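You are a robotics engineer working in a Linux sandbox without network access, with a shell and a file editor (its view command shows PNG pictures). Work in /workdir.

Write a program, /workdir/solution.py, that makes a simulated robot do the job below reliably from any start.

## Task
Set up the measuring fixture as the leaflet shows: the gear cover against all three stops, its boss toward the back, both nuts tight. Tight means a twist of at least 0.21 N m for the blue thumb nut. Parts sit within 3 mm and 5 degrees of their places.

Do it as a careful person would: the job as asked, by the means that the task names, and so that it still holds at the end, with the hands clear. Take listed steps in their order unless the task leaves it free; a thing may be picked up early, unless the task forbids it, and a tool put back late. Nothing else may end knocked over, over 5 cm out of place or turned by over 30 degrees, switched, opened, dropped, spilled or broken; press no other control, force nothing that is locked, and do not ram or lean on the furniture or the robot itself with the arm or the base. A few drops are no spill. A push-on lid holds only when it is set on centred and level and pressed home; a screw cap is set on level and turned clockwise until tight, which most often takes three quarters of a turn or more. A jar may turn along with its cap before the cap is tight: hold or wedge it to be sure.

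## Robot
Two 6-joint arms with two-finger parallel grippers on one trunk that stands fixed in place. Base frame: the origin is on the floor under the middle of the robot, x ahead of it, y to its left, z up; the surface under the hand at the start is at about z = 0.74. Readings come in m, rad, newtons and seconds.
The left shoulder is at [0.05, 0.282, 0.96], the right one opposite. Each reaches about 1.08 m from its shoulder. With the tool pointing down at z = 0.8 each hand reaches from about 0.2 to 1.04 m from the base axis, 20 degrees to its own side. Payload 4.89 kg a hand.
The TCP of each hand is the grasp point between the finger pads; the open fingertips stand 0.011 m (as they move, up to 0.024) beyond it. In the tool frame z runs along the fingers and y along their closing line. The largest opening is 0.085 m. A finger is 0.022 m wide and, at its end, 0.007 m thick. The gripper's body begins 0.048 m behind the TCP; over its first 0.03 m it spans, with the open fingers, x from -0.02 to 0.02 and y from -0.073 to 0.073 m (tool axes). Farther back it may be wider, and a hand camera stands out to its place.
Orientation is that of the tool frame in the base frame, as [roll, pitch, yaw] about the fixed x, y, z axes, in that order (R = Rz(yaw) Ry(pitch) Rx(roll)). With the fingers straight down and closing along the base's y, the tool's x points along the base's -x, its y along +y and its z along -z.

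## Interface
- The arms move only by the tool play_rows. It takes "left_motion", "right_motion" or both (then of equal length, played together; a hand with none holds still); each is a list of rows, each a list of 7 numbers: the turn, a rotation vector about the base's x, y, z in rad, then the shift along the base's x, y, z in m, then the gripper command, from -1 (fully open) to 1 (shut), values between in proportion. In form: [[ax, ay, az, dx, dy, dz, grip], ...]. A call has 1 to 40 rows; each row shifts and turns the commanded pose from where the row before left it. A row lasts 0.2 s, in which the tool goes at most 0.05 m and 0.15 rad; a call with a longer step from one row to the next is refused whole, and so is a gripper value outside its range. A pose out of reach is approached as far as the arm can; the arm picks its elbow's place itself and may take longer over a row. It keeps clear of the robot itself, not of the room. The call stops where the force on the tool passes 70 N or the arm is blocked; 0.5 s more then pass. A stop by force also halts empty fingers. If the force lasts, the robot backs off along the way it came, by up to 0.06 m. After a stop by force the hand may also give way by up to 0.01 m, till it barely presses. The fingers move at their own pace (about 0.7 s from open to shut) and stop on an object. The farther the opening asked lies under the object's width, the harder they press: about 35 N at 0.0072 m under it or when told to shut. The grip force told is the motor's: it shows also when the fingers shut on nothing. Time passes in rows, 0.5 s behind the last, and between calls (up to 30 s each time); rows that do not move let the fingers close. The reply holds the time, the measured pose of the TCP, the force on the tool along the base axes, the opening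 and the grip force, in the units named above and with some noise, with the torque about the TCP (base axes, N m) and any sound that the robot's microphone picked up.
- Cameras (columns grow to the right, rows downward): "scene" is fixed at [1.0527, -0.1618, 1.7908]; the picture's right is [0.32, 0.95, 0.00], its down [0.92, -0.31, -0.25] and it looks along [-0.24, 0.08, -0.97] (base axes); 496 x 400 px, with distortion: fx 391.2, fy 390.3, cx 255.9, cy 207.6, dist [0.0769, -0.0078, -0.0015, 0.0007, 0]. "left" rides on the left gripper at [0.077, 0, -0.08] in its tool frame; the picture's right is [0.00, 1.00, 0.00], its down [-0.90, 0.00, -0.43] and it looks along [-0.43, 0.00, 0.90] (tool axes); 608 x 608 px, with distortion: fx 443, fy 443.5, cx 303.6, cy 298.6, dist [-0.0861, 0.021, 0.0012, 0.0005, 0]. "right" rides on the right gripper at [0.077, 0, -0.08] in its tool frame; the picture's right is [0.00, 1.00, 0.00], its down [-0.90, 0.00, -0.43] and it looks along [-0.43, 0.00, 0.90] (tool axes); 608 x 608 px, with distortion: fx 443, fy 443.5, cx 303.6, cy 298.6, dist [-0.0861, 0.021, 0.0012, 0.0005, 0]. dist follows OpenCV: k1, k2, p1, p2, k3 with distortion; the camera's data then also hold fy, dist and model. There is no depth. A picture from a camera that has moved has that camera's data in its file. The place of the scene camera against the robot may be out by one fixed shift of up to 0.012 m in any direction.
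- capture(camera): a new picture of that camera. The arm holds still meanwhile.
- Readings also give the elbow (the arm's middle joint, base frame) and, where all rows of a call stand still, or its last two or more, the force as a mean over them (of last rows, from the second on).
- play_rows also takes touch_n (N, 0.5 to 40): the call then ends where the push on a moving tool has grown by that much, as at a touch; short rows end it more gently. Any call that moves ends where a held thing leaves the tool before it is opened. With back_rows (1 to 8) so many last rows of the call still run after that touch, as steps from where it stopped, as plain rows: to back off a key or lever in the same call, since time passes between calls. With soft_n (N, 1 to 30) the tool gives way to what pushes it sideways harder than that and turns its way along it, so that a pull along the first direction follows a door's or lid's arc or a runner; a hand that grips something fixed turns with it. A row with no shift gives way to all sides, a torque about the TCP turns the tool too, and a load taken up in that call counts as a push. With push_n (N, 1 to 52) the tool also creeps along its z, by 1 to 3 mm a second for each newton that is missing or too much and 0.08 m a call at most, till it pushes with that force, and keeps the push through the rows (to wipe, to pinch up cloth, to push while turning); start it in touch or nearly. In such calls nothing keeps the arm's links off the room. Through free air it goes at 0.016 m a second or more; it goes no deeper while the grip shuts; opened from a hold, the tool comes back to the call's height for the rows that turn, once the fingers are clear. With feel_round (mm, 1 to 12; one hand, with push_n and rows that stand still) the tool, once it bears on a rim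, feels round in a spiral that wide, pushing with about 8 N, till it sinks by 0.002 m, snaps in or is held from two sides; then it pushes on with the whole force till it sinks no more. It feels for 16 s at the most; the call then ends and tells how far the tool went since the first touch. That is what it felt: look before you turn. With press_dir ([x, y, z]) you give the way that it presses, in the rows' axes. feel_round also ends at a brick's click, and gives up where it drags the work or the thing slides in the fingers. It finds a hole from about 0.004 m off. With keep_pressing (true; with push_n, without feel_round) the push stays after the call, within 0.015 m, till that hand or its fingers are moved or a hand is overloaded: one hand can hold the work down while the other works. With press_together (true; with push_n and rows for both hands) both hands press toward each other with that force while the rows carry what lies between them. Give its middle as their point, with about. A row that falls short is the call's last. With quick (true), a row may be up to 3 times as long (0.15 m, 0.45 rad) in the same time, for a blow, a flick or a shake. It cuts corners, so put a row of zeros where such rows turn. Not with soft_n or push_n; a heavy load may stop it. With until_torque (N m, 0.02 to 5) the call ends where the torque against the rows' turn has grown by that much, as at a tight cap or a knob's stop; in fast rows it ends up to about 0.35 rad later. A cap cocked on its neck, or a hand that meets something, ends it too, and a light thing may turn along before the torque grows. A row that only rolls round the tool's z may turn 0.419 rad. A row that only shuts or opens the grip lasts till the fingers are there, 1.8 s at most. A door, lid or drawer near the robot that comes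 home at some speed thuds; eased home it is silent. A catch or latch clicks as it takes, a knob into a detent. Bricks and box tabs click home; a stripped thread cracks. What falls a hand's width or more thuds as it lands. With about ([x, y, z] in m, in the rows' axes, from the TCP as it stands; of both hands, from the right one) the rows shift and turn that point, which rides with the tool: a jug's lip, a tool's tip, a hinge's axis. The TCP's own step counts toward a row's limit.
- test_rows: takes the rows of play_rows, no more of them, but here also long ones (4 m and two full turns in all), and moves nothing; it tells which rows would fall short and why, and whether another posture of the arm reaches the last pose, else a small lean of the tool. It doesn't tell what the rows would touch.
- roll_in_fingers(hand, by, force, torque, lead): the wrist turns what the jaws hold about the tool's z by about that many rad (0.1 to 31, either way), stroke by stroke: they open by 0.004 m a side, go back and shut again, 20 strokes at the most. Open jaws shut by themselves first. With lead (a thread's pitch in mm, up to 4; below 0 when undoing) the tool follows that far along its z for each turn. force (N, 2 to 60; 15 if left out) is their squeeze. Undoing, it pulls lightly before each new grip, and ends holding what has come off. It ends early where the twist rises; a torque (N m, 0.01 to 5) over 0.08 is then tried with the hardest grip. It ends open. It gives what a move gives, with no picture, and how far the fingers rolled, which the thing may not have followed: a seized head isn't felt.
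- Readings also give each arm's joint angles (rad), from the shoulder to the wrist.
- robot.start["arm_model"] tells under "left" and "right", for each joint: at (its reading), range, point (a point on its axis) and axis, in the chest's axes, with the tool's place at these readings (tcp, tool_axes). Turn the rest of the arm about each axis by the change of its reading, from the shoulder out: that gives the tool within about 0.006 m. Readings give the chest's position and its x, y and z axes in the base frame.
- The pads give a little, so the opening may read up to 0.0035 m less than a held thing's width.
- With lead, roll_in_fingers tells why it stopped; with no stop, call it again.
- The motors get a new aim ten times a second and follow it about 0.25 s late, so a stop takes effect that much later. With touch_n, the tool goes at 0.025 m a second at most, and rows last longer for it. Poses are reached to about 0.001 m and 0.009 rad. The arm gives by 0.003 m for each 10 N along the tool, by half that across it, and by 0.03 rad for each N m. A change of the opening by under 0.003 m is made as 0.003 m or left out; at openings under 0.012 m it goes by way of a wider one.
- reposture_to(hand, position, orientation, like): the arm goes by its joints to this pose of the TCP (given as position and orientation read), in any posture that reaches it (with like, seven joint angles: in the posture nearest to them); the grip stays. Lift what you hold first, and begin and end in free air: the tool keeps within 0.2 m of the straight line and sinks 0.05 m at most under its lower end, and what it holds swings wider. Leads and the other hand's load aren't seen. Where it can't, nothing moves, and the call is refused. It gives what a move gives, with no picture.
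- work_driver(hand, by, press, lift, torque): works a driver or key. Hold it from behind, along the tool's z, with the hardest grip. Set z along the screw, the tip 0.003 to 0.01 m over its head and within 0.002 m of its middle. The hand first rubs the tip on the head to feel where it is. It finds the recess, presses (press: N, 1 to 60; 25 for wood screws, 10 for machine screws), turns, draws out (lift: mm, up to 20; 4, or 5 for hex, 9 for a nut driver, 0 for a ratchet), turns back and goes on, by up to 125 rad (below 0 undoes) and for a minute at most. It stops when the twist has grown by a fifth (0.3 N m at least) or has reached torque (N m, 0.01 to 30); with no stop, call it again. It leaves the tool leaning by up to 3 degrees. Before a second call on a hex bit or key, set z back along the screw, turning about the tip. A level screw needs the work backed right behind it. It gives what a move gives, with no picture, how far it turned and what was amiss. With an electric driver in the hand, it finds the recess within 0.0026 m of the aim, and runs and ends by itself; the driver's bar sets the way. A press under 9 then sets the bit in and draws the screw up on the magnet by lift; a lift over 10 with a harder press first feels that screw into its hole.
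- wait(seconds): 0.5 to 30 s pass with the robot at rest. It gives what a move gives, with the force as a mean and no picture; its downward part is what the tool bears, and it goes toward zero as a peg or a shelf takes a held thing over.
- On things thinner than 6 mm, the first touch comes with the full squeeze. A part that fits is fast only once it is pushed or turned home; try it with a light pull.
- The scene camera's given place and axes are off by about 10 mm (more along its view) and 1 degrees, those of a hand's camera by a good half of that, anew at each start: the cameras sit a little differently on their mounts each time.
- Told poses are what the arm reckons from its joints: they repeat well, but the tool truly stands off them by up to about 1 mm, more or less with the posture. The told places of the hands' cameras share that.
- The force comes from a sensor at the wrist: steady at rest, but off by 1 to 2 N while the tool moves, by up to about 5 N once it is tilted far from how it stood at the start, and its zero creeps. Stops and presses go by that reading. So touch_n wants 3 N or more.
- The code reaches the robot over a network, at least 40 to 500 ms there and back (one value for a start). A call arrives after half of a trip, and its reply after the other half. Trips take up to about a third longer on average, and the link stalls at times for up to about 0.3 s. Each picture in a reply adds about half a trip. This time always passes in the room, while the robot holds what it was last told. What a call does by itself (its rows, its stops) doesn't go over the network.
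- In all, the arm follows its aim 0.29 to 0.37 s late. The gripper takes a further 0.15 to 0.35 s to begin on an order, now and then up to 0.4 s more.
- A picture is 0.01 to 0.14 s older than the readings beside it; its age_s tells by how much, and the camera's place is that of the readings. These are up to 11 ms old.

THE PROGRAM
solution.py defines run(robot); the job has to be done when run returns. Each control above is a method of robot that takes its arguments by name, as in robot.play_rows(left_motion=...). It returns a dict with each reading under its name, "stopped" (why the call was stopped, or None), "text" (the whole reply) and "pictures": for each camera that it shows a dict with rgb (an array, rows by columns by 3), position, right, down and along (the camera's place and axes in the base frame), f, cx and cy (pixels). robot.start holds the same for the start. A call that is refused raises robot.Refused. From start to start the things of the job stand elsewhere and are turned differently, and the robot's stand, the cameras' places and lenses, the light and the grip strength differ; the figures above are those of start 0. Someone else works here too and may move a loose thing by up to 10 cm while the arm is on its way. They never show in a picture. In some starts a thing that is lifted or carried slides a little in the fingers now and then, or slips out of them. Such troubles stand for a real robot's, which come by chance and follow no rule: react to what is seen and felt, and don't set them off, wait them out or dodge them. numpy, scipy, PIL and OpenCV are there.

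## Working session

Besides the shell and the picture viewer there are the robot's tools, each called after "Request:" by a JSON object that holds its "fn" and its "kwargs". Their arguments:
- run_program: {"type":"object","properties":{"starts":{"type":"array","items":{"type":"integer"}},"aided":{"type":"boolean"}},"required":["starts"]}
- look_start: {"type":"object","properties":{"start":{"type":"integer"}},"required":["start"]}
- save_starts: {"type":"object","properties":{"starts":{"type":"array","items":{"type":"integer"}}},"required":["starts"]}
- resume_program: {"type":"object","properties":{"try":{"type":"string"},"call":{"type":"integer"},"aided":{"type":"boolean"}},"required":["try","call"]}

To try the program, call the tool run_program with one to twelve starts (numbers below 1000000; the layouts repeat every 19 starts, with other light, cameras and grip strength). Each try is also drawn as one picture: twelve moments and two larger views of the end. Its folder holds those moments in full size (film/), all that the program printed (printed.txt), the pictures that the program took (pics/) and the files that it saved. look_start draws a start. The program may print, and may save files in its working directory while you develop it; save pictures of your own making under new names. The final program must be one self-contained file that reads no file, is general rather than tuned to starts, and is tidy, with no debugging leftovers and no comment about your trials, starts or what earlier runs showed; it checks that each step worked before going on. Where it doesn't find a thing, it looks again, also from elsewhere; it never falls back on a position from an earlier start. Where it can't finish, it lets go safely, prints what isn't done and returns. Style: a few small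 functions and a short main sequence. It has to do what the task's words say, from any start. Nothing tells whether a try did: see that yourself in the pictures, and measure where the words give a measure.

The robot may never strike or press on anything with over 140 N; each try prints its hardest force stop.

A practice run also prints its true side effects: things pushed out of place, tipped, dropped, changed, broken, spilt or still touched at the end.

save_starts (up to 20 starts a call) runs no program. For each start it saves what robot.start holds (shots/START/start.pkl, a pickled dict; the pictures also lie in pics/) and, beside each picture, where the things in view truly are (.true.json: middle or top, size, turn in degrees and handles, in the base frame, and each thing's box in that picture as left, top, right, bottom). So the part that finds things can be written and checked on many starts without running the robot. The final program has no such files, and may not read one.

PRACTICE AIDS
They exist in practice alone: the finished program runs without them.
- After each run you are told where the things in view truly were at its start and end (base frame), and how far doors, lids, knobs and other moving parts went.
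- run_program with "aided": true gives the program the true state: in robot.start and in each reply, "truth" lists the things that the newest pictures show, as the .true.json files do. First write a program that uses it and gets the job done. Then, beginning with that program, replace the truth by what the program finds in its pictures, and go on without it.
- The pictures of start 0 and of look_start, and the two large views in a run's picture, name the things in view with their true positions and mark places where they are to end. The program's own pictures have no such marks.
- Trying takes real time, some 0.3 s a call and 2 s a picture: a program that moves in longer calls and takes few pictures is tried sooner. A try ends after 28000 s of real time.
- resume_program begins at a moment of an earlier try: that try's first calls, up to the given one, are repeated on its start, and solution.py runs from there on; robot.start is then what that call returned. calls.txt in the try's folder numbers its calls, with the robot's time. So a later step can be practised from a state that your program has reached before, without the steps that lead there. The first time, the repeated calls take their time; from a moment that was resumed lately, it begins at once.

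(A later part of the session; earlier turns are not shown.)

```bash
cd /workdir; cat dev/src/p3_kinds.py dev/src/p4_see.py
```

```text
# ---------------------------------------------------------------- the parts and how they can be held

DOWN = turned(Y, np.pi)
PAD = 11
Grasp = namedtuple("Grasp", "frame width cost")


def tip_reach(opening):
    """How far the fingertips stand beyond the tool's point."""
    return np.sqrt(57.15 ** 2 - (opening / 2 - 4.9) ** 2) - 32


def pinch(x, z, tilt, width):
    """The tool with its fingertips at (x, 0, z), closing along y and tilted about y."""
    return frame((x, 0, z), (np.pi - tilt) * Y) @ frame(-tip_reach(width) * Z)


def both_ways(grasps):
    return [grasp._replace(frame=grasp.frame @ flip) for grasp in grasps for flip in turned(Z, [0, np.pi])]


def moved(grasps, frames, cost=0):
    return [Grasp(where @ grasp.frame, grasp.width, grasp.cost + cost) for where in frames for grasp in grasps]


def deep_grasps(width, floor, tilts):
    """Grasps from above, with the pads' lowest corner at the floor."""
    return [Grasp(pinch(6 * np.sin(t), floor + PAD * abs(np.sin(t)), t, width), width, 0.6 * abs(t))
            for t in np.radians(tilts)]


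def side_grasps(width, floor, side, slants):
    """Slanted grasps that also end at that side, so they clear the ground under a part that lies."""
    return [Grasp(pinch(side - PAD * np.cos(t), floor + PAD * np.sin(t), t, width), width, 2)
            for t in np.radians(slants)]


def round_grasps(width, bottom, top, floor):
    """From above; slanted, to set it upright; and from either end or by its ends, to move it as it lies."""
    upright = side_grasps(width, floor - 3.5, width / 2 - 2, (25, 35, 45, 55, 65))
    lying = [g for z in range(-10, top - 8, 7) for g in side_grasps(width, z, width / 2 - 2, (60, 75, 90))]
    lying += moved(lying + upright[2:], [frame(top * Z, np.pi * X)])
    ends = moved(deep_grasps(top - bottom, -6, (-30, 0, 30)), [frame((top + bottom) / 2 * Z, np.pi / 2 * X)], 4)
    return deep_grasps(width, floor, range(-40, 41, 10)) + both_ways(upright + moved(lying, [frame()], 1.5) + ends)


def clamp_grasps():
    """Across the heel or the bar; and, for one on its side, from end to end or by the bar's or heel's thickness."""
    heel = [Grasp(pinch(-25 + 9 * np.sin(t), 33 - 9 * np.cos(t), t, 22), 22, 0) for t in np.radians(range(-90, 91, 10))]
    back = [Grasp(pinch(-20, 18, t, 22), 22, 2) for t in np.radians((70, 80, 90))]
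    bar = moved(deep_grasps(22, 30, (-30, 0, 30)), frame(np.outer((-6, 16), X)), 2.5)
    sides = turned(X, [np.pi / 2, -np.pi / 2])
    ends = moved(side_grasps(72, 19, 8.5, (35, 45, 55, 70, 90)), frame(-2 * X, np.outer([1, -1], np.pi / 2 * Z)), 1)
    thin = moved(deep_grasps(10, -8, range(-40, 41, 20)), frame((16, 0, 35)) @ sides, 4)
    thin += moved(deep_grasps(14, -8, range(-40, 41, 20)), frame((-31, 0, 12)) @ sides @ turned(Z, np.pi / 2), 4)
    return both_ways(heel + back + bar + ends + thin)


def ratio(a, b):
    return (a - b) / (a + b + 20)


def redness(r, g, b):
    return (ratio(r, g) - ratio(g, b).clip(0) - 0.04) / 0.3


def yellowness(r, g, b):
    return (ratio(g, b) - np.abs(ratio(r, g)) - 0.07) / 0.16


def tealness(r, g, b):
    return (np.minimum(ratio(g, r), 0.3 + 2 * ratio(g, b)) - 0.04) / 0.24


def blueness(r, g, b):
    return (ratio(b, g) - 0.05) / 0.18


def blackness(r, g, b):
    return (110 - np.maximum(r, np.maximum(g, b))) / 70


@dataclass(eq=False)
class Kind:
    name: str
    count: int
    colour: object      # about 1 on the part and 0 off it, from red, green and blue
    body: list          # the solids that have this colour
    grasps: list
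    postures: list      # the ways it may lie, apart from its heading; the first is the likeliest
    stable: list        # the ways it may be laid on the board
    depth: float        # how far it goes into or over something at its place
    seats: list = field(default_factory=list)       # spare places where it stays upright
    shank: list = field(default_factory=list)
    round: bool = False
    twin: object = None         # a move that leaves its coloured outline as it is,
    mark: object = None         # and a solid whose edges tell the two apart

    def __post_init__(self):
        self.solids = self.body + self.shank
        self.pieces = [corners(solid) for solid in self.body]
        points = np.vstack(self.pieces)
        self.middle = (points.min(0) + points.max(0)) / 2
        self.radius = norm(points - self.middle, axis=1).max()


def peg(name, colour, height):
    shank = drum(3.75, -12, 0)
    return Kind(name, 3, colour, [drum(8, 0, height)], round_grasps(16, -12, height, height - 15),
                turned(Y, [0, 1.0, np.pi / 2]), turned(Y, [np.pi / 2]), 12, frame(RACK_HOLES), [shank],
                round=True, twin=frame(height * Z, np.pi * X), mark=shank)


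REST, STOP = peg("rest peg", yellowness, 18), peg("stop peg", redness, 30)
COVER = Kind("gear cover", 1, tealness, [box((-48, -32, 0), (48, 32, 12)), drum(16, 12, 28, 4, 12)],
             moved(deep_grasps(32, 15, range(-30, 31, 15)), frame((4, 12, 0), np.outer(circle(24), Z))),
             turned(Y, [0, 0.1]), [frame()], 42, twin=turned(Z, np.pi), mark=drum(9.5, 27, 29, 4, 12))
CLAMP = Kind("strap clamp", 2, blackness, [box((-38, -11, 30), (34, 11, 40)), box((-38, -11, 0), (-24, 11, 30))],
             clamp_grasps(), [*turned(Y, [0, 0.49]), *turned(X, circle(4)[1:])],
             [turned(Y, 0.49), turned(X, np.pi / 2), turned(X, -np.pi / 2)], 30,
             [frame(block, angle * Z) @ frame((-12, 0, -30)) for block in BLOCKS for angle in circle(8)])
NUT = Kind("thumb nut", 2, blueness, [drum(13.6, 4, 17), drum(10, 0, 4)], round_grasps(28, 0, 17, 4),
           turned(Y, [0, np.pi / 2, np.pi]), [frame(), turned(Y, np.pi / 2)], 12.5, round=True)
KINDS = REST, STOP, COVER, CLAMP, NUT


@dataclass(eq=False)
class Part:
    kind: Kind
    frame: np.ndarray
    done: bool = False

    @property
    def middle(self):
        return apply(self.frame, self.kind.middle[None])[0]


# ---------------------------------------------------------------- finding parts in pictures

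FREE, LEVEL = (8, 8, 8, 0.2, 0.2, 0.2), (8, 8, 8, 0.002, 0.002, 0.2)
STEADY = (2, 2, 0.4, 0.01, 0.01, 0.05)
HELD, SLID = (1.2, 1, 0.5, 0.006, 0.015, 0.01), (3, 1, 3, 0.006, 0.1, 0.05)


def silhouette(view, pieces, where):
    mask = np.zeros(view.grey.shape, np.uint8)
    for piece in pieces:
        hull = cv2.convexHull(view.project(apply(where, piece)).astype(np.float32))
        cv2.fillConvexPoly(mask, (hull * 16).astype(np.int32), 1, shift=4)
    return mask


def fingers(view):
    return placed(view.tool, finger_solids(view.opening)) if view.hand else []


def colour_map(view, kind):
    if kind not in view.maps:
        smooth = cv2.GaussianBlur(view.rgb, None, 0.7) * 165 / np.median(view.grey[:380])
        view.maps[kind] = kind.colour(*np.moveaxis(smooth, 2, 0)).clip(0, 1).astype(np.float32)
    return view.maps[kind]


def outline(view, pieces, where, blockers):
    """The visible points of a shape's outline, in its own frame, and their outward normals in the picture."""
    points, normals = [], []
    for piece in pieces:
        flat = view.project(apply(where, piece))
        ring = cv2.convexHull(flat.astype(np.float32), returnPoints=False)[:, 0]
        ring = np.append(ring, ring[0])
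        runs = np.diff(flat[ring], axis=0)
        along = np.append(0, np.cumsum(norm(runs, axis=1)))
        at = np.linspace(0, along[-1], int(np.clip(along[-1] / 3, 12, 150)) + 2)[1:-1]
        points.append(np.stack([np.interp(at, along, c) for c in piece[ring].T], 1))
        normals.append(unit(runs[np.searchsorted(along, at) - 1]) @ [[0, -1], [1, 0]])
    points, normals = np.vstack(points), np.vstack(normals)
    pixels = view.project(apply(where, points))
    keep = ((sample(silhouette(view, pieces, where), (pixels + 2.5 * normals)[None])[0] == 0)
            & view.inside(pixels, 5) & ~hidden(view.eye, apply(where, points), blockers + fingers(view)))
    return points[keep], normals[keep]


def find_edges(view, kind, pixels, normals, reach):
    """How far along each normal the part's colour ends, and whether it does so at all."""
    def along(offsets):
        return pixels[:, None] + offsets[..., None] * normals[:, None]

    steps = np.arange(-reach - 2, reach + 3.0)
    profile = sample(colour_map(view, kind), along(steps))
    drops = profile[:, :-4] - profile[:, 4:]
    offsets = steps[2:-2][(drops - 0.3 * np.abs(steps[2:-2]) / reach).argmax(1)]
    for _ in range(3):
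        rgb = sample(view.rgb, along(offsets[:, None] + np.linspace(-2.5, 2.5, 11)))
        rgb -= rgb[:, -2:].mean(1, keepdims=True)
        inner = rgb[:, :2].mean(1, keepdims=True)
        share = ((rgb * inner).sum(2) / ((inner ** 2).sum(2) + 1)).clip(0, 1)
        offsets = offsets + (share.mean(1) - 0.5) * 5.5
    return offsets, drops.max(1) > 0.3


def refine(kind, guess, views, blockers, slack=FREE, axes=np.eye(4)):
    """Fit the part's outline to the pictures. Returns its frame and the share of the outline that fits.

    slack is the doubt in the guess: shifts along the given axes, then turns about them.
    """
    pivot = axes.copy()
    pivot[:3, 3] = Part(kind, guess).middle
    x = np.zeros(6)
    for reach in (12, 8, 5, 4, 3, 3):
        steps = (x + np.vstack([np.zeros(6), 1e-3 * np.eye(6)])) * slack
        trials = pivot @ frame(steps[:, :3], steps[:, 3:]) @ inv(pivot) @ guess
        rows, fits = [np.c_[np.eye(6), -x]], [np.zeros(1, bool)]
        for view in views:
            points, normals = outline(view, kind.pieces, trials[0], blockers)
            if len(points) >= 8:
                pixels = view.project(apply(trials, points))
                offsets, found = find_edges(view, kind, pixels[0], normals, reach)
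                slopes = 1e3 * ((pixels[1:] - pixels[0]) * normals).sum(2).T
                grain = norm(pivot[:3, 3] - view.eye) / view.focus[0]
                weights = found / np.sqrt(1 + (offsets * 3 / reach) ** 4) * min(10, 9 * grain) / np.sqrt(len(points))
                rows.append(np.c_[slopes, offsets] * weights[:, None])
                fits.append(found & (np.abs(offsets) < max(1.5, 0.6 / grain)))
        rows = np.vstack(rows)
        x = x + np.linalg.lstsq(rows[:, :6], rows[:, 6], rcond=None)[0]
    return trials[0], np.concatenate(fits).mean()


def mark_shown(kind, where, views, blockers):
    """The evidence that the edges of the kind's mark lie where this frame puts them."""
    evidence = 0
    for view in views:
        own = placed(where, [box(*np.add(s.frame[:3, 3], np.outer((-1, 1), s.half - (1.5, 1.5, 0.5))))
                             for s in kind.body])
        points, normals = outline(view, [corners(kind.mark)], where, blockers + own)
        if len(points):
            across = view.project(apply(where, points))[:, None] + np.arange(-3, 3.1)[:, None] * normals[:, None]
            rgb = np.log(sample(view.rgb, across) + 20)
            steps = (rgb[:, 2:] - rgb[:, :-2])[:, 1:-1]
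            evidence += (np.abs(steps).max((1, 2)).clip(0, 0.2) - 0.08).sum()
    return evidence


def best_shift(view, signed, kind, where):
    """Slide the part's silhouette over a map that is 1 on its colour and -1 elsewhere: score, middle's pixel."""
    mask = silhouette(view, kind.pieces, where)
    x, y, w, h = cv2.boundingRect(mask)
    middle = Part(kind, where).middle
    reach = int(view.focus[0] * (10 + kind.radius / 2) / norm(middle - view.eye))
    if not w:
        return 0, view.project(middle)
    patch = cv2.getRectSubPix(signed, (w + 2 * reach, h + 2 * reach), (x + (w - 1) / 2, y + (h - 1) / 2))
    scores = cv2.matchTemplate(patch, mask[y:y + h, x:x + w].astype(np.float32), cv2.TM_CCORR)
    _, score, _, at = cv2.minMaxLoc(scores)
    return score / reach ** 2, view.project(middle) + at - reach


def fit_near(kind, spot, maps, blockers):
    """Try each posture and heading about a spot in the views' signed maps. Returns a frame and its fit."""
    def guess(posture, angle):
        where = frame(spot, angle * Z) @ posture @ frame(-kind.middle)
        scores, pixels = zip(*[best_shift(view, signed, kind, where) for view, signed in maps.items()])
        across = [np.eye(3) - np.outer(*[view.ray(pixel)] * 2) for view, pixel in zip(maps, pixels)]
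        pulls = [a @ (view.eye - spot) for a, view in zip(across, maps)]
        return sum(scores), shifted(where, np.linalg.solve(sum(across) + 0.003 * np.eye(3), sum(pulls)))

    views, results = list(maps), []
    for rank, posture in enumerate(kind.postures):
        headings = circle(1 if kind.round and abs(posture[2, 2]) > 0.99 else 24)
        slack = LEVEL if np.abs(posture[2, :3]).max() > 0.999 else FREE
        for _, where in sorted((guess(posture, angle) for angle in headings), key=lambda g: -g[0])[:2]:
            where, fit = refine(kind, where, views, blockers, slack)
            results.append((fit - 0.05 * (rank > 0) - 0.1 * (slack is FREE), slack, where))
    _, slack, where = max(results, key=lambda result: result[0])
    if kind.mark:
        where = max((where, where @ kind.twin), key=lambda w: mark_shown(kind, w, views, blockers) + 3 * w[2, 2])
    return refine(kind, where, views, blockers, slack)


def blobs(view, signed, kind, blockers):
    """Patches of about the part's size: how far off the picture's middle, the spot on the table, the mask."""
    solid = cv2.morphologyEx((signed > 0).astype(np.uint8), cv2.MORPH_OPEN, np.ones((3, 3)))
    count, labels, stats, middles = cv2.connectedComponentsWithStats(solid)
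    for k in range(1, count):
        spot = view.ground(middles[k], PLATE_Z - 3)
        share = stats[k, 4] / np.pi / (view.focus[0] * kind.radius / norm(spot - view.eye)) ** 2
        if 0.08 < share < 2 and 0 < view.eye[2] - spot[2] > 0.45 * norm(spot - view.eye):
            if not hidden(view.eye, spot[None] + 10 * Z, blockers)[0]:
                yield norm(middles[k] - view.centre), spot, view, labels == k


def find_parts(kind, count, views, known, blockers):
    """Look for so many more parts of a kind, beside the known ones."""
    def erase(mask_of):
        for view, signed in maps.items():
            signed[cv2.dilate(mask_of(view), np.ones((5, 5))) > 0] = -0.3

    def shows(view, spot):
        points = spot + kind.radius * 0.6 * np.vstack([X, -X, Y, -Y]) + 8 * Z
        return view.inside(view.project(points)).all() and not hidden(view.eye, points, blockers + fingers(view)).any()

    maps, found = {view: 2 * colour_map(view, kind) - 1 for view in views}, []
    erase(lambda view: silhouette(view, [corners(s) for s in fingers(view)], np.eye(4)))
    for part in known:
        erase(lambda view: silhouette(view, part.kind.pieces, part.frame))
    seeds = sorted((seed for view in views for seed in blobs(view, maps[view], kind, blockers)), key=lambda s: s[0])
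    for _, spot, seen_in, mask in 2 * seeds:
        if len(found) == count or (maps[seen_in][mask] > 0).mean() < 0.35:
            continue
        usable = sorted((v for v in views if shows(v, spot)), key=lambda v: norm(v.eye - spot))
        if len(usable) < 2:
            continue
        where, fit = fit_near(kind, spot, {view: maps[view] for view in usable[:4]}, blockers)
        part = Part(kind, where)
        if fit > 0.5 and -22 < part.middle[2] - PLATE_Z < 70:
            part.fit = fit, len(usable)  # DEV
            found.append(part)
            erase(lambda view: silhouette(view, kind.pieces, where))
        else:
            maps[seen_in][mask] = -0.3
    return found
```

```bash
cd /workdir; cat dev/src/p5_arm.py dev/src/p6_world.py
```

```text
# ---------------------------------------------------------------- arms

UPPER_ARM, FOREARM, ARM_OFFSET, WRIST_LINK, HAND_LENGTH = 425, 392, 134, 100, 242
REACH, WRIST_RANGE, WIDEST = 806, 2.95, 85


def hand_balls(opening):
    """Balls (x, y, z, radius) in the tool's frame that cover the hand, with a margin."""
    h, tip = opening / 2, tip_reach(opening)
    half = [(x, h + 3.5, tip - z, 4) for x in (-8.5, 0, 8.5) for z in (2.5, 11, 20, 30)]
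    half += [(0, h + 7.5, tip - z, 8) for z in (12, 24, 36)] + [(x, h + 7, tip - 47, 10) for x in (-12, 12)]
    half += [(0, h + 24, tip - 52, 15), (0, h / 2 + 42, -54, 17), (0, 58, -80, 22), (0, 28, -67, 28)]
    middle = [(0, 0, -67, 28), (-42, 0, -95, 26), (-42, 0, -112, 26), (82, 0, -97, 30), (52, 0, -105, 22)]
    middle += [(0, 0, z, 50) for z in (-120, -155, -190, -225, -255)]
    return np.vstack([half, np.multiply(half, (1, -1, 1, 1)), middle])


def finger_solids(opening):
    h, tip = opening / 2, tip_reach(opening)
    half = [((-11, h - 1.5, tip - 38), (11, h + 7, tip)), ((-8, h + 1, tip - 42), (8, h + 14, tip - 6)),
            ((-20, h, -72), (20, h + 15, tip - 39)), ((-14, h, -72), (14, h + 38, tip - 42))]
    return placed(turned(Z, np.pi), [box(*b) for b in half]) + [box(*b) for b in half]


def part_balls(kind):
    return np.array([(*point, 1.0) for solid in kind.solids for point in np.vstack([
        apply(solid.frame, grid(*[np.linspace(-h, h, int(h / 5) + 2) * (0.75 if solid.round else 1)
                                  for h in solid.half[:2]]).reshape(-1, 3) + s * solid.half[2] * Z)
        for s in (-1, 1)])])


def moved_balls(frames, balls):
    places = apply(frames, balls[:, :3])
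    return np.concatenate([places, np.broadcast_to(balls[:, 3:], places.shape[:-1] + (1,))], -1)


class Arm:
    """The posture that an arm takes, elbow up, for each of a row of tool frames."""

    def __init__(self, hand, tools):
        along = tools[:, :3, 2]
        centre = tools[:, :3, 3] - HAND_LENGTH * along
        x, y, _ = (centre - hand.shoulder).T
        pan = np.arctan2(y, x) + hand.outward * np.arcsin(ARM_OFFSET / np.hypot(x, y).clip(200))
        self.ahead = np.stack([np.cos(pan), np.sin(pan), 0 * pan], 1)
        across = np.cross(Z, self.ahead)
        link = np.cross(along, across)
        upright, link = norm(link, axis=1), unit(link)
        out = hand.outward * across
        wrist = centre - WRIST_LINK * link + ARM_OFFSET * out
        r, h = ((wrist - hand.shoulder) * self.ahead).sum(1), wrist[:, 2] - hand.shoulder[2]
        span = np.hypot(r, h)
        bend = np.arccos(((UPPER_ARM ** 2 + span ** 2 - FOREARM ** 2) / (2 * UPPER_ARM * span)).clip(-1, 1))
        lift = (np.arctan2(h, r) + bend)[:, None]
        elbow = hand.shoulder + UPPER_ARM * (np.cos(lift) * self.ahead + np.sin(lift) * Z)
        self.spare = np.where((upright > 0.35) & (r > 180), REACH - span, -1e3)
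        self.roll = np.arctan2((link * tools[:, :3, 1]).sum(1), -(link * tools[:, :3, 0]).sum(1))
        spine = [(centre - WRIST_LINK / 2 * link, 54)] + [(wrist - d * out, 54) for d in (-20, 40, 95, 150)]
        spine += [(wrist + s * (elbow - wrist), 52) for s in np.linspace(0.12, 0.88, 7)]
        spine += [(elbow - d * out, 70) for d in (0, 70, 140)]
        self.balls = np.stack([np.c_[points, np.full(len(points), radius)] for points, radius in spine], 1)


def body_gaps(hand, tools, balls, solids):
    return gaps(np.concatenate([moved_balls(tools, balls), Arm(hand, tools).balls], 1), solids)


def strain(hand, tools, opening, solids):
    """What it costs to stand in each tool frame: infinite if out of reach or in a collision."""
    arm = Arm(hand, tools)
    cost = (np.exp(-arm.spare.clip(0) / 12) * 3 + 0.03 * arm.roll ** 2 + (np.abs(arm.roll) > 2.75)
            + 2 * np.arccos(-tools[:, 2, 2].clip(-1, 1)) ** 2)
    cost[(arm.spare < 0) | (np.abs(arm.roll) > WRIST_RANGE) | (tools[:, 2, 2] > -0.3)] = np.inf
    free = np.isfinite(cost)
    gap = body_gaps(hand, tools[free], hand_balls(opening), solids)
    cost[free] += np.where(gap.min(1) < -0.6, np.inf, norm(3 * np.exp(-gap / 2.5), axis=1))
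    return cost


def glide(a, b, laps=0):
    """Closely spaced tool frames from a to b; the tool leans over directly and rolls by so many extra laps."""
    leans = [aligning(-Z, f[:3, 2]) for f in (a, b)]
    spins = [(frame(turn=-lean) @ f)[:2, 1] for lean, f in zip(leans, (a, b))]
    spins = np.unwrap([np.arctan2(-x, y) for x, y in spins]) + (0, 2 * np.pi * laps)
    turn = norm(leans[1] - leans[0]) + abs(spins[1] - spins[0])
    count = 3 * int(max(norm(b[:3, 3] - a[:3, 3]) / 46, turn / 0.145) + 1) + 1
    return (frame(np.linspace(a[:3, 3], b[:3, 3], count), np.linspace(*leans, count))
            @ turned(Z, np.linspace(*spins, count)) @ DOWN)


def within_reach(hand, tools):
    for _ in range(3):
        arm = Arm(hand, tools)
        tools = shifted(tools, arm.ahead * arm.spare.clip(-100, 0)[:, None])
    return tools


def route(hand, target, balls, solids):
    """The lowest clear way to the target, as legs up, across and down."""
    start = hand.aim
    laps = min((0, 1, -1), key=lambda n: np.abs(np.unwrap(Arm(hand, glide(start, target, n)).roll)).max().round(3))
    best = (-np.inf, None)
    for lift in range(0, 330, 15):
        level = min(start[2, 3], target[2, 3]) + lift
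        ends = [shifted(f, Z * max(0, level - f[2, 3])) for f in (start, target)]
        across = within_reach(hand, glide(*ends, laps))
        legs = glide(start, across[0]), across, glide(across[-1], target)
        up, over, down = (body_gaps(hand, leg, balls, solids).min(1) for leg in legs)
        room = min(over.min() - 9, up.min() - min(up[0] - 1, 0), down.min() - min(down[-1] - 1, 0))
        best = max(best, (room, legs), key=lambda pair: pair[0])
        if room >= 0:
            break
    if best[0] < -8:
        raise Mishap("no clear way for the arm")
    return best[1]


class Hand:
    """One arm with its gripper and camera. aim is the frame that the tool was last told to take."""

    def __init__(self, robot, side):
        self.robot, self.side, self.outward = robot, side, 1 if side == "left" else -1
        self.shoulder = 1000 * np.add(robot.start["chest position"], robot.start["arm_model"][side]["point"][0])
        self.home = frame(self.shoulder + (500, 110 * self.outward, 160)) @ DOWN
        self.reply, self.mount, self.bias = robot.start, np.eye(4), np.zeros(3)
        self.aim, self.grip = self.tool(), -1.0

    def read(self, name):
        return np.array(self.reply[f"{self.side}_{name}"], float)

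    def tool(self):
        turn = Rotation.from_euler("xyz", self.read("orientation")).as_rotvec()
        return frame(1000 * self.read("position") + self.bias, turn)

    def opening(self):
        return 1000 * float(self.read("grip_width"))

    def rows(self, frames, step=49, swing=0.149):
        rows = []
        for target in frames:
            turn, shift = turn_between(self.aim, target), target[:3, 3] - self.aim[:3, 3]
            count = int(max(norm(shift) / step, norm(turn) / swing)) + 1
            rows += [[*(turn / count), *(shift / count / 1000), self.grip]] * count
            self.aim = target
        return rows

    def grip_rows(self, opening):
        self.grip = float(np.clip(1 - 2 * opening / WIDEST, -1, 1))
        return self.rows([self.aim])

    def play(self, rows, quick=False, **guards):
        """Returns whether the rows were stopped, which only a guarded move may be."""
        for first in range(0, len(rows), 40):
            motion = np.array(rows[first:first + 40], float).tolist()
            self.reply = self.robot.play_rows(**{f"{self.side}_motion": motion}, quick=quick, **guards)
            if self.reply["stopped"]:
                self.aim = self.tool()
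                if not guards:
                    raise Mishap(self.reply["stopped"])
                return True
        return False

    def move(self, target, step=49, **guards):
        return self.play(self.rows([target], step), **guards)

    def travel(self, target, solids, load=()):
        balls = np.vstack([hand_balls(self.opening()), *load])
        legs = [leg for leg in route(self, target, balls, solids) if not np.allclose(leg[0], leg[-1], atol=1e-3)]
        self.play([row for leg in legs for row in self.rows([*leg[3::3], leg[-1]])])

    def set_opening(self, opening):
        self.play(self.grip_rows(opening))

    def holds(self, width):
        return -3.5 < self.opening() - width < 2

    def capture(self):
        return View(self.robot.capture(camera=self.side)["pictures"][self.side], self)


# ---------------------------------------------------------------- the workplace

class World:
    """Both hands and all that is known of the plate, the leaflet and the parts."""

    def __init__(self, robot):
        self.robot = robot
        self.hands = [Hand(robot, "right"), Hand(robot, "left")]
        self.plate = self.leaflet = self.last_seen = None
        self.parts, self.doubt = [], 45
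        self.setbacks, self.chance = 0, np.random.default_rng(0)

    def solids(self, without=None):
        found = placed(self.plate, KIT + leaflet_solids(self.leaflet, self.doubt))
        return found + [s for part in self.parts if part is not without for s in placed(part.frame, part.kind.solids)]

    def at(self, place):
        return apply(self.plate, np.array([place], float))[0]

    def missing(self, kind):
        return kind.count - sum(part.kind is kind for part in self.parts)

    def forget(self, part):
        self.parts.remove(part)
        self.last_seen = part.middle

    def park(self, hands):
        for hand in hands:
            if norm(hand.aim[:3, 3] - hand.home[:3, 3]) > 20:
                hand.travel(hand.home, self.solids())

    def go(self, hand, target, load=(), without=None):
        self.park([other for other in self.hands if other is not hand])
        hand.travel(target, self.solids(without), load)

    def look(self, hand):
        """Take a picture and, once the plate is measured, tie the hand's pose to it."""
        view = hand.capture()
        if not self.doubt:
            tie_to_holes(view, self.plate)
        hand.bias += view.tool[:3, 3] - hand.tool()[:3, 3]
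        hand.aim = view.tool
        return view

    def look_at(self, hand, spot, offset, twist=0):
        """Look at a spot from about that offset, turning the hand by about that twist on the way."""
        inward = unit((hand.shoulder - spot) * (1, 1, 0))
        eyes = spot + offset + np.outer([0, 50, 100, 160, 220], inward)
        tools = np.concatenate([frame(eye, aligning(Z, spot - eye)) @ turned(Z, circle(24)) for eye in eyes])
        tools = tools @ inv(CAMERA_MOUNT)
        rolls = Arm(hand, np.concatenate([tools, [hand.aim]])).roll
        cost = (strain(hand, tools, WIDEST, self.solids()) + np.repeat(np.arange(len(eyes)), 24)
                + 2 * np.abs(np.abs(rolls[:-1] - rolls[-1]) - twist))
        if not np.isfinite(cost.min()):
            return []
        self.go(hand, tools[cost.argmin()])
        if hand.grip > -1:
            hand.set_opening(WIDEST)
        return [self.look(hand)]

    def look_twice(self, hand, spot, height=350):
        """Two pictures of a spot, one from either side; the nearer side first."""
        side = np.copysign(90, hand.aim[1, 3] - spot[1])
        return [view for y in (side, -side) for view in self.look_at(hand, spot, (-30, y, height))]


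def find_workplace(world):
    """Lift the hands clear, and find the plate and the leaflet in the scene camera's picture."""
    for hand in world.hands:
        hand.play(hand.rows([shifted(hand.aim, Z * max(0, hand.home[2, 3] - hand.aim[2, 3])), hand.home]))
    for _ in range(3):
        view = View(world.robot.capture(camera="scene")["pictures"]["scene"])
        world.plate = find_plate(view, frame((800, 0, PLATE_Z)), 300, 0.5)
        if world.plate is not None:
            before_plate = world.plate @ frame((-180, 0, TABLE_Z - PLATE_Z))
            world.leaflet = inv(world.plate) @ find_leaflet([view], before_plate, (80, 220), 5, 0.2)
            return
    raise Mishap("the plate is not in view")


PLATE_VIEWS = ((-40, 0, 330), 0), ((0, -80, 230), 1.4), ((80, 30, 230), 1.4), ((-80, 40, 220), 1.4)
KIT_SPOTS = [(-90, -250), (80, -250)], [(-20, 270)]
SEARCH_SPOTS = [(x, y, -10) for x in (-130, 30, 190) for y in (-450, -250, 0, 250, 450)]


def survey(world):
    """Measure the plate and the hands' cameras against each other, and find the leaflet and the parts."""
    views = []
    for hand, spots in zip(world.hands, KIT_SPOTS):
        for offset, twist in PLATE_VIEWS:
            for view in world.look_at(hand, world.at((0, 0, 0)), offset, twist):
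                views.append(view)
                seen = find_plate(view, world.plate, 60, 0.05)
                if seen is not None:
                    view.holes = find_holes(view, seen)
                    world.plate, world.doubt = calibrate(views, world.plate, world.hands), 18
        for x, y in spots:
            views += world.look_twice(hand, world.at((x, y, -10)))
    for view in views:
        view.holes = find_holes(view, world.plate)
    world.plate, world.doubt = calibrate(views, world.plate, world.hands), 0
    for view in views:
        tie_to_holes(view, world.plate)
    world.leaflet = inv(world.plate) @ find_leaflet(views, world.plate @ world.leaflet, (26, 14), 2, 0.04)
    take_stock(world, views)


def settled(world, kind, where):
    """The frame raised or lowered so that the part rests on what lies just under it."""
    for solids in (kind.solids, kind.body):
        points = apply(where, np.vstack([corners(solid) for solid in solids]))
        lowest = points[points[:, 2] < points[:, 2].min() + 1.5]
        gap = gaps(np.c_[lowest + 5 * Z, np.full(len(lowest), 5)], placed(world.plate, KIT)).min()
        if abs(gap) < 3.5:
            return shifted(where, -gap * Z)
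    return where


def take_stock(world, views):
    """Forget the parts that these pictures show to be gone, and find those that are missing."""
    for part in list(world.parts):
        blockers = world.solids(part)
        shown = [v for v in views if len(outline(v, part.kind.pieces, part.frame, blockers)[0]) > 20]
        if shown and not part.done and refine(part.kind, part.frame, shown, blockers, STEADY)[1] < 0.4:
            world.forget(part)
    for kind in KINDS:
        for part in find_parts(kind, world.missing(kind), views, world.parts, world.solids()):
            world.parts.append(Part(kind, settled(world, kind, part.frame)))
            dbg('found', kind.name, part.middle - world.plate[:3, 3], part.frame[:3, 2], part.frame[:3, 0], part.fit)  # DEV


def search(world, kind):
    """Look for the missing parts of a kind, from where one was last seen outward."""
    last = world.at((0, -250, 0)) if world.last_seen is None else world.last_seen
    spots = sorted((world.at(spot) for spot in SEARCH_SPOTS), key=lambda spot: norm(spot - last))
    views = []
    for spot in [np.append(last[:2], PLATE_Z - 10), *spots]:
        if not world.missing(kind):
            return
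        hand = min(world.hands, key=lambda h: norm(h.shoulder - spot) + 0.2 * norm(h.aim[:3, 3] - spot))
        views = views[-4:] + world.look_twice(hand, spot, 300)
        take_stock(world, views)
```

```bash
cd /workdir; cat dev/src/p7_plan.py dev/src/p8_act.py dev/src/p9_main.py
```

```text
# ---------------------------------------------------------------- planning

Plan = namedtuple("Plan", "cost part hand grasp hold opening place")
HOVER, RELEASE, PEG_DROP, REGRASP = 45, 8, 4, 8
SKEWS = np.array([(0, 0, 0)] + [(size * np.cos(a), 0, size * np.sin(a)) for size in (0.2, 0.4, 0.6) for a in circle(8)])


def stroke_cost(hand, tools, width, opening, others, own):
    """The worst strain in coming down on a part with open fingers, and in shutting them."""
    cost = np.zeros(len(tools))
    for height, gap, solids in [(0, width, others)] + [(h, opening, others + own) for h in (0, HOVER, 10, 24)]:
        free = np.isfinite(cost)
        if free.any():
            cost[free] = np.maximum(cost[free], strain(hand, shifted(tools[free], height * Z), gap, solids))
    return cost


def tool_choices(kind, where):
    """The tool's frames by grasp and by turn about a round part's axis."""
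    turns = turned(Z, circle(24 if kind.round else 1))
    return where @ turns @ np.array([grasp.frame for grasp in kind.grasps])[:, None]


def grasp_costs(world, part, where, tools, clearance):
    """The costs by hand, grasp and choice of the tool's frame, with the part in that frame."""
    widths = np.array([grasp.width for grasp in part.kind.grasps])
    others, own = world.solids(part), placed(where, part.kind.solids)
    costs = np.zeros((len(world.hands), *tools.shape[:2]))
    for width in set(widths):
        for cost, hand in zip(costs, world.hands):
            row, opening = tools[widths == width].reshape(-1, 4, 4), min(WIDEST, width + clearance)
            cost[widths == width] = stroke_cost(hand, row, width, opening, others, own).reshape(-1, tools.shape[1])
    return costs


def place_costs(world, part, place):
    """The costs by hand and grasp. An upright peg may be let go just above its seat."""
    place = shifted(place, Z * PEG_DROP * (bool(part.kind.shank) and place[2, 2] > 0.9))
    return grasp_costs(world, part, place, tool_choices(part.kind, place), RELEASE).min(-1)


def pick_costs(world, part, thorough):
    """Tool frames, clearances and costs for picking up. Askew fingers turn a clamp as they shut."""
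    tools, clearances = tool_choices(part.kind, part.frame), (14, 8)
    extra = np.array([[grasp.cost] for grasp in part.kind.grasps])
    if thorough and part.kind is CLAMP:
        tools, clearances = tools @ frame(18 * Z, SKEWS) @ frame(-18 * Z), (14, 8, 30)
        extra = extra + np.outer([max(grasp.width, 22) for grasp in CLAMP.grasps], norm(SKEWS, axis=1))
    costs = [grasp_costs(world, part, part.frame, tools, clearance) + extra for clearance in clearances]
    costs = np.stack(costs, -1)
    return tools, clearances, costs + world.chance.uniform(0, 3 * world.setbacks, costs.shape[:2] + (1, 1))


def spare_places(world, part):
    """Free places for setting the part down: its spare seats, and roomy spots in both hands' reach."""
    kind, others = part.kind, world.solids(part)
    places = [p for p in (world.plate @ seat for seat in kind.seats)
              if gaps(moved_balls(p, part_balls(kind)), others[len(KIT):]).min() > 6]
    spots = apply(world.plate, grid(range(-120, 121, 10), range(-320, 321, 10)).reshape(-1, 3) + BOARD_Z * Z)
    room = gaps(np.c_[spots, np.full(len(spots), kind.radius)], others[2:], 40)
    merit = np.where(room > 4, room, -np.inf) - np.max([norm(spots - h.shoulder, axis=1) for h in world.hands], 0) / 8
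    for _ in range(7):
        spot = spots[merit.argmax()]
        for posture in kind.stable if np.isfinite(merit.max()) else ():
            posture = posture @ frame(-kind.middle)
            lowest = apply(posture, np.vstack(kind.pieces))[:, 2].min()
            headings = circle(1 if kind.round and posture[2, 2] > 0.99 else 8)
            places += [frame(spot - lowest * Z, angle * Z) @ posture for angle in headings]
        merit[norm(spots - spot, axis=1) < 110] = -np.inf
    return places


def plan_move(world, part, goal, thorough):
    """The best next move of a part toward its goal: straight there or, if thorough, by way of spare places."""
    tools, clearances, picks = pick_costs(world, part, thorough)
    places, onward = [goal], place_costs(world, part, goal)[None]
    if thorough and np.isfinite(picks.min()):
        places += spare_places(world, part)
        stops = np.array([place_costs(world, part, place) for place in places])[1:]
        regrasp = REGRASP + np.array([grasp.cost for grasp in part.kind.grasps])
        for _ in range(3):
            value = (stops + regrasp + onward.min(0)).min((1, 2))
            onward = np.concatenate([onward[:1], stops + value[:, None, None]])
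    total = onward + picks.min((2, 3))
    p, h, g = np.unravel_index(total.argmin(), total.shape)
    t, c = np.unravel_index(picks[h, g].argmin(), picks[h, g].shape)
    grasp = part.kind.grasps[g]
    return Plan(total.min(), part, world.hands[h], grasp, inv(part.frame) @ tools[g, t],
                min(WIDEST, grasp.width + clearances[c]), places[p])


def best_move(world, kind, goal):
    loose = [part for part in world.parts if part.kind is kind and not part.done]
    for thorough, limit in ((False, 2 * REGRASP), (True, np.inf)):
        plan = min((plan_move(world, part, goal, thorough) for part in loose), key=lambda p: p.cost, default=None)
        if plan and plan.cost < limit:
            return plan
    raise Mishap(f"no {kind.name} can be taken there")


# ---------------------------------------------------------------- moving a part

def check(world, hand, part):
    """Look at a part from where the hand is and correct its frame, or forget it if it isn't there."""
    view = world.look(hand)
    where, fit = refine(part.kind, part.frame, [view], world.solids(part), STEADY)
    rec('check', world, view, part, part.frame, where, fit)  # DEV
    dbg('check', part.kind.name, round(fit, 2), where[:3, 3] - part.frame[:3, 3], np.degrees(turn_between(part.frame, where)))  # DEV
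    if fit < 0.45:
        world.forget(part)
        raise Mishap(f"the {part.kind.name} is not where it was")
    part.frame = where


def pick_up(world, plan):
    """Grasp the part. Returns its frame in the tool's."""
    hand, part = plan.hand, plan.part
    hand.set_opening(plan.opening)
    world.go(hand, shifted(part.frame @ plan.hold, HOVER * Z))
    check(world, hand, part)
    tool = part.frame @ plan.hold
    hand.play(hand.rows([shifted(tool, (HOVER - 5) * Z), tool], 5), touch_n=6)
    short = hand.aim[:3, 3] - tool[:3, 3]
    if norm(short) < 3.5:
        hand.set_opening(0)
        if hand.holds(plan.grasp.width):
            return shifted(inv(plan.grasp.frame), -short @ tool[:3, :3] * (1, 0, 1))
        hand.set_opening(plan.opening)
    world.forget(part)
    raise Mishap(f"the fingers did not get hold of the {part.kind.name}")


def see_held(world, hand, part, held):
    """The held part's frame in the tool's, as the hand's camera shows it: as it was, or slid in the fingers."""
    view = world.look(hand)
    pads = view.tool @ frame(15 * Z)

    def fitted(slide, slack):
        guess = pads @ slide @ frame(-15 * Z) @ held
        return refine(part.kind, guess, [view], world.solids(part), slack, view.tool)

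    where, fit = fitted(frame(), HELD)
    if fit < 0.65:
        slides = [frame(z * Z, turn * Y) for z in (0, -5, 5, 10) for turn in (0, -0.25, 0.25)]
        slid, better = max((fitted(slide, SLID) for slide in slides), key=lambda pair: pair[1])
        where, fit = (slid, better) if better > fit + 0.15 else (where, fit)
    rec('held', world, view, part, view.tool @ held, where, fit)  # DEV
    dbg('held', part.kind.name, round(fit, 2), (inv(view.tool) @ where @ inv(held) @ frame(15 * Z))[:3, 3] - 15 * Z, np.degrees(turn_between(held, inv(view.tool) @ where)))  # DEV
    return inv(view.tool) @ where if fit > 0.4 else held


def placing_tool(world, plan, held):
    """The tool's frame that brings the held part to its place, by the best turn of a round one."""
    kind, hand = plan.part.kind, plan.hand
    tools = plan.place @ turned(Z, circle(24 if kind.round else 1)) @ inv(held)
    cost = stroke_cost(hand, shifted(tools, PEG_DROP * Z), plan.grasp.width, plan.grasp.width + RELEASE,
                       world.solids(plan.part), [])
    if not np.isfinite(cost.min()):
        raise Mishap(f"the {kind.name} can't be put down as it is held")
    return tools[(cost + [0.4 * norm(turn_between(hand.aim, tool)) for tool in tools]).argmin()]


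def lower(hand, kind, tool):
    """Lower the held part to its place, feeling for the hole if it meets a rim. Returns whether it got there."""
    def height():
        return hand.tool()[2, 3] - tool[2, 3]

    hand.play(hand.rows([shifted(tool, (kind.depth + 6) * Z), shifted(tool, -1.5 * Z)], 3.5), touch_n=6)
    dbg('lowered', height())  # DEV
    if 5 < height() < kind.depth + 3 and kind is not COVER:
        hand.play(hand.rows([hand.aim] * 3), push_n=10, feel_round=4, press_dir=[0, 0, -1])
        hand.aim = hand.tool()
        dbg('felt', hand.aim[:3, 3] - tool[:3, 3])  # DEV
        if 2 < height() < kind.depth - 2:
            hand.move(shifted(hand.aim, -(height() + 1) * Z), 3.5, touch_n=10)
    return height() < 5


def put_down(world, plan, held):
    """Carry the held part to its place, look how it sits in the fingers, and lower it there."""
    hand, kind, tries = plan.hand, plan.part.kind, 0
    above = (kind.depth + 18) * Z
    while tries < 6:
        load = moved_balls(held, part_balls(kind))
        world.go(hand, shifted(placing_tool(world, plan, held), above), [load], plan.part)
        held = see_held(world, hand, plan.part, held)
        tool = placing_tool(world, plan, held)
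        if norm(shifted(tool, above)[:3, 3] - hand.aim[:3, 3]) > 6 or norm(turn_between(tool, hand.aim)) > 0.1:
            tries += 1
            continue
        arrived = lower(hand, kind, tool)
        if not hand.holds(plan.grasp.width):
            raise Mishap(f"the {kind.name} slipped out")
        if arrived:
            return
        tries += 2
        hand.move(shifted(hand.aim, Z * (tool[2, 3] + above[2] - hand.aim[2, 3])))
    raise Mishap(f"the {kind.name} does not go into its place")


def release(hand, width):
    hand.set_opening(width + RELEASE)
    hand.move(shifted(hand.aim, HOVER * Z), 15)


def put_back(world, plan, origin, held):
    """Set a part that can't be placed down where it came from."""
    hand = plan.hand
    try:
        world.go(hand, shifted(origin, HOVER * Z), [moved_balls(held, part_balls(plan.part.kind))], plan.part)
    finally:
        hand.move(shifted(hand.aim, Z * (origin[2, 3] - 2 - hand.aim[2, 3])), 4, touch_n=5)
        release(hand, plan.grasp.width)


def carry(world, plan):
    hand, part = plan.hand, plan.part
    dbg('PLAN', part.kind.name, hand.side, round(plan.cost, 1), plan.grasp.width, plan.opening, (part.frame @ plan.hold)[:3, 2], plan.place[:3, 3] - world.plate[:3, 3])  # DEV
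    held = pick_up(world, plan)
    origin = hand.aim
    try:
        put_down(world, plan, held)
    except Mishap:
        if hand.holds(plan.grasp.width):
            put_back(world, plan, origin, held)
        part.frame = hand.aim @ held
        world.forget(part)
        raise
    part.frame = plan.place
    release(hand, plan.grasp.width)
    check(world, hand, part)


# ---------------------------------------------------------------- the cover against its stops

def nudge(world, cover, spot, direction):
    """Push the cover at a spot on its edge, with shut fingers, until the stops hold it."""
    tips = np.array([pinch(0, PAD * np.sin(tilt), tilt, 0) for tilt in (0, 0.15, 0.3, 0.45)])
    tools = (frame(spot - 24 * direction) @ turned(Z, circle(8))[:, None] @ world.plate @ inv(frame(world.plate[:3, 3]))
             @ tips).reshape(-1, 4, 4)
    costs = np.array([np.maximum(stroke_cost(hand, tools, 0, 0, world.solids(), []),
                                 strain(hand, shifted(tools, 20 * direction), 0, world.solids(cover)))
                      + norm(hand.aim[:3, 3] - spot) / 200 + np.abs(np.abs(tools[:, :3, 1] @ direction) - 1)
                      + [0.3 * norm(turn_between(hand.aim, tool)) for tool in tools] for hand in world.hands])
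    if not np.isfinite(costs.min()):
        raise Mishap("no room for pushing the cover")
    h, t = np.unravel_index(costs.argmin(), costs.shape)
    hand, tool = world.hands[h], tools[t]
    world.go(hand, shifted(tool, 30 * Z))
    hand.set_opening(0)
    world.look(hand)
    if hand.move(tool, 5, touch_n=6):
        raise Mishap("something is in the way beside the cover")
    hand.move(shifted(tool, 28 * direction), 1.2, touch_n=5)
    dbg('nudged', (hand.aim[:3, 3] - tool[:3, 3]) @ direction)  # DEV
    hand.play(hand.rows([tool, shifted(tool, HOVER * Z)], 12))
    return hand


def seat_cover(world, cover):
    for spot, direction in (((27, 0, 21), -X), ((-18, 44, 21), -Y), ((27, 0, 21), -X)):
        hand = nudge(world, cover, world.at(spot), world.plate[:3, :3] @ direction)
    check(world, hand, cover)
    dbg('cover', (inv(world.plate) @ cover.frame)[:3])  # DEV


# ---------------------------------------------------------------- tightening a nut

PITCH, NUT_WIDTH, STEP, TWIST = 1.25, 28, 0.11, 0.33


def plan_stroke(world, nut, axis):
    """The hand and the tool's frames for the longest clockwise stroke about the stud."""
    angles, best = -np.arange(0, 4 * np.pi, STEP), (0, None, None)
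    for hand in world.hands:
        for grasp in deep_grasps(NUT_WIDTH, 44.5, (0, 8, -8, 16, -16, 24, -24, 32, -32)):
            tools = axis @ turned(Z, angles) @ grasp.frame
            free = np.isfinite(stroke_cost(hand, tools, NUT_WIDTH, NUT_WIDTH + RELEASE, world.solids(nut), []))
            free &= Arm(hand, tools).spare > 4
            ends = np.flatnonzero(np.diff(np.r_[0, free, 0])).reshape(-1, 2)
            for first, last in ends:
                merit = (last - first) / (1 + 2 * grasp.cost) - norm(hand.aim[:3, 3] - axis[:3, 3]) / 200
                best = max(best, (merit, hand, tools[first:last]), key=lambda option: option[0])
    if best[0] < 3:
        raise Mishap("no room for turning the nut")
    lead = np.linspace(1, 0, len(best[2])) * len(best[2]) * STEP * PITCH / (2 * np.pi)
    return best[1], shifted(best[2], np.outer(lead, Z))


def twist(hand):
    """The torque about the vertical, read at rest."""
    hand.play(hand.rows([hand.aim] * 3))
    return hand.read("torque")[2]


def turn_rows(hand, stroke, first, last):
    steps = np.linspace(first, last, int(abs(last - first) + 3) // 4 + 1).round().astype(int)
    return hand.rows(stroke[steps[1:]], swing=0.445)


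def regrip(hand, stroke, at):
    """Let go of the nut and take it again at the stroke's start. Returns the torque read with open fingers."""
    hand.play(hand.grip_rows(NUT_WIDTH + RELEASE) + turn_rows(hand, stroke, at, 0) + hand.rows([stroke[0]] * 2), quick=True)
    zero = hand.read("torque")[2]
    hand.set_opening(0)
    if not hand.holds(NUT_WIDTH - 0.5):
        raise Mishap("the nut is not between the fingers")
    return zero


def tighten(world, nut, axis):
    """Run the nut down in quick strokes, then turn it bit by bit until it takes the twist."""
    hand, stroke = plan_stroke(world, nut, axis)
    dbg('stroke', hand.side, len(stroke) * STEP, stroke[0][:3, 2])  # DEV
    hand.set_opening(NUT_WIDTH + RELEASE)
    world.go(hand, shifted(stroke[0], HOVER * Z))
    check(world, hand, nut)
    if hand.move(stroke[0], 5, touch_n=6):
        raise Mishap("something is in the way beside the nut")
    at, end, steps = 0, len(stroke) - 1, 0
    zeros = [twist(hand)]
    while steps * STEP < 50:
        zeros.append(regrip(hand, stroke, at))
        stopped = hand.play(turn_rows(hand, stroke, 0, end), quick=True, until_torque=0.25)
        at = np.argmin([norm(turn_between(tool, hand.aim)) for tool in stroke])
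        steps += max(at, 2)
        dbg('turned', steps * STEP)  # DEV
        while stopped and at < end:
            at, steps = at + 1, steps + 1
            hand.play(hand.rows([stroke[at]] * 4))
            felt = hand.read("torque")[2] - np.median(zeros)
            dbg('twist', round(steps * STEP, 2), round(felt, 3))  # DEV
            if felt > TWIST:
                probe(world, hand, stroke, at, np.median(zeros), axis)  # DEV
                return release(hand, NUT_WIDTH)
            stopped = felt > TWIST / 3
    release(hand, NUT_WIDTH)
    raise Mishap("the nut does not get tight")


# ---------------------------------------------------------------- the job

def is_at(part, goal, reach, swing):
    turn = aligning(part.frame[:3, 2], goal[:3, 2]) if part.kind.round else turn_between(part.frame, goal)
    return norm(part.frame[:3, 3] - goal[:3, 3]) < reach and norm(turn) < swing


def bring(world, kind, place, reach=2.5, swing=0.07):
    """Get a part of that kind to a place on the plate. Returns the part."""
    goal, world.setbacks = world.plate @ place, 0
    for _ in range(14):
        for part in world.parts:
            if part.kind is kind and is_at(part, goal, reach, swing):
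                part.done = True
                return part
        try:
            search(world, kind)
            carry(world, best_move(world, kind, goal))
        except Mishap as mishap:
            dbg('MISHAP', mishap)  # DEV
            world.setbacks += 1
    raise Mishap(f"a {kind.name} is not in its place")


def set_up(world):
    find_workplace(world)
    survey(world)
    for name in RESTS:
        bring(world, REST, frame(hole(name)), 4)
    for name in STOPS:
        bring(world, STOP, frame(hole(name)), 4)
    seat_cover(world, bring(world, COVER, frame((-3, -2.5, 18), np.pi / 2 * Z), 4))
    for name, heading in zip(STUDS, (np.pi / 2, -np.pi / 2)):
        bring(world, CLAMP, frame(hole(name), heading * Z))
    for name in STUDS[::-1]:
        tighten(world, bring(world, NUT, frame(hole(name) + 47.5 * Z), 5), world.plate @ frame(hole(name)))
    world.park(world.hands)


def run(robot):
    world = World(robot)
    try:
        set_up(world)
    except Mishap as mishap:
        print("Not finished:", mishap)
```

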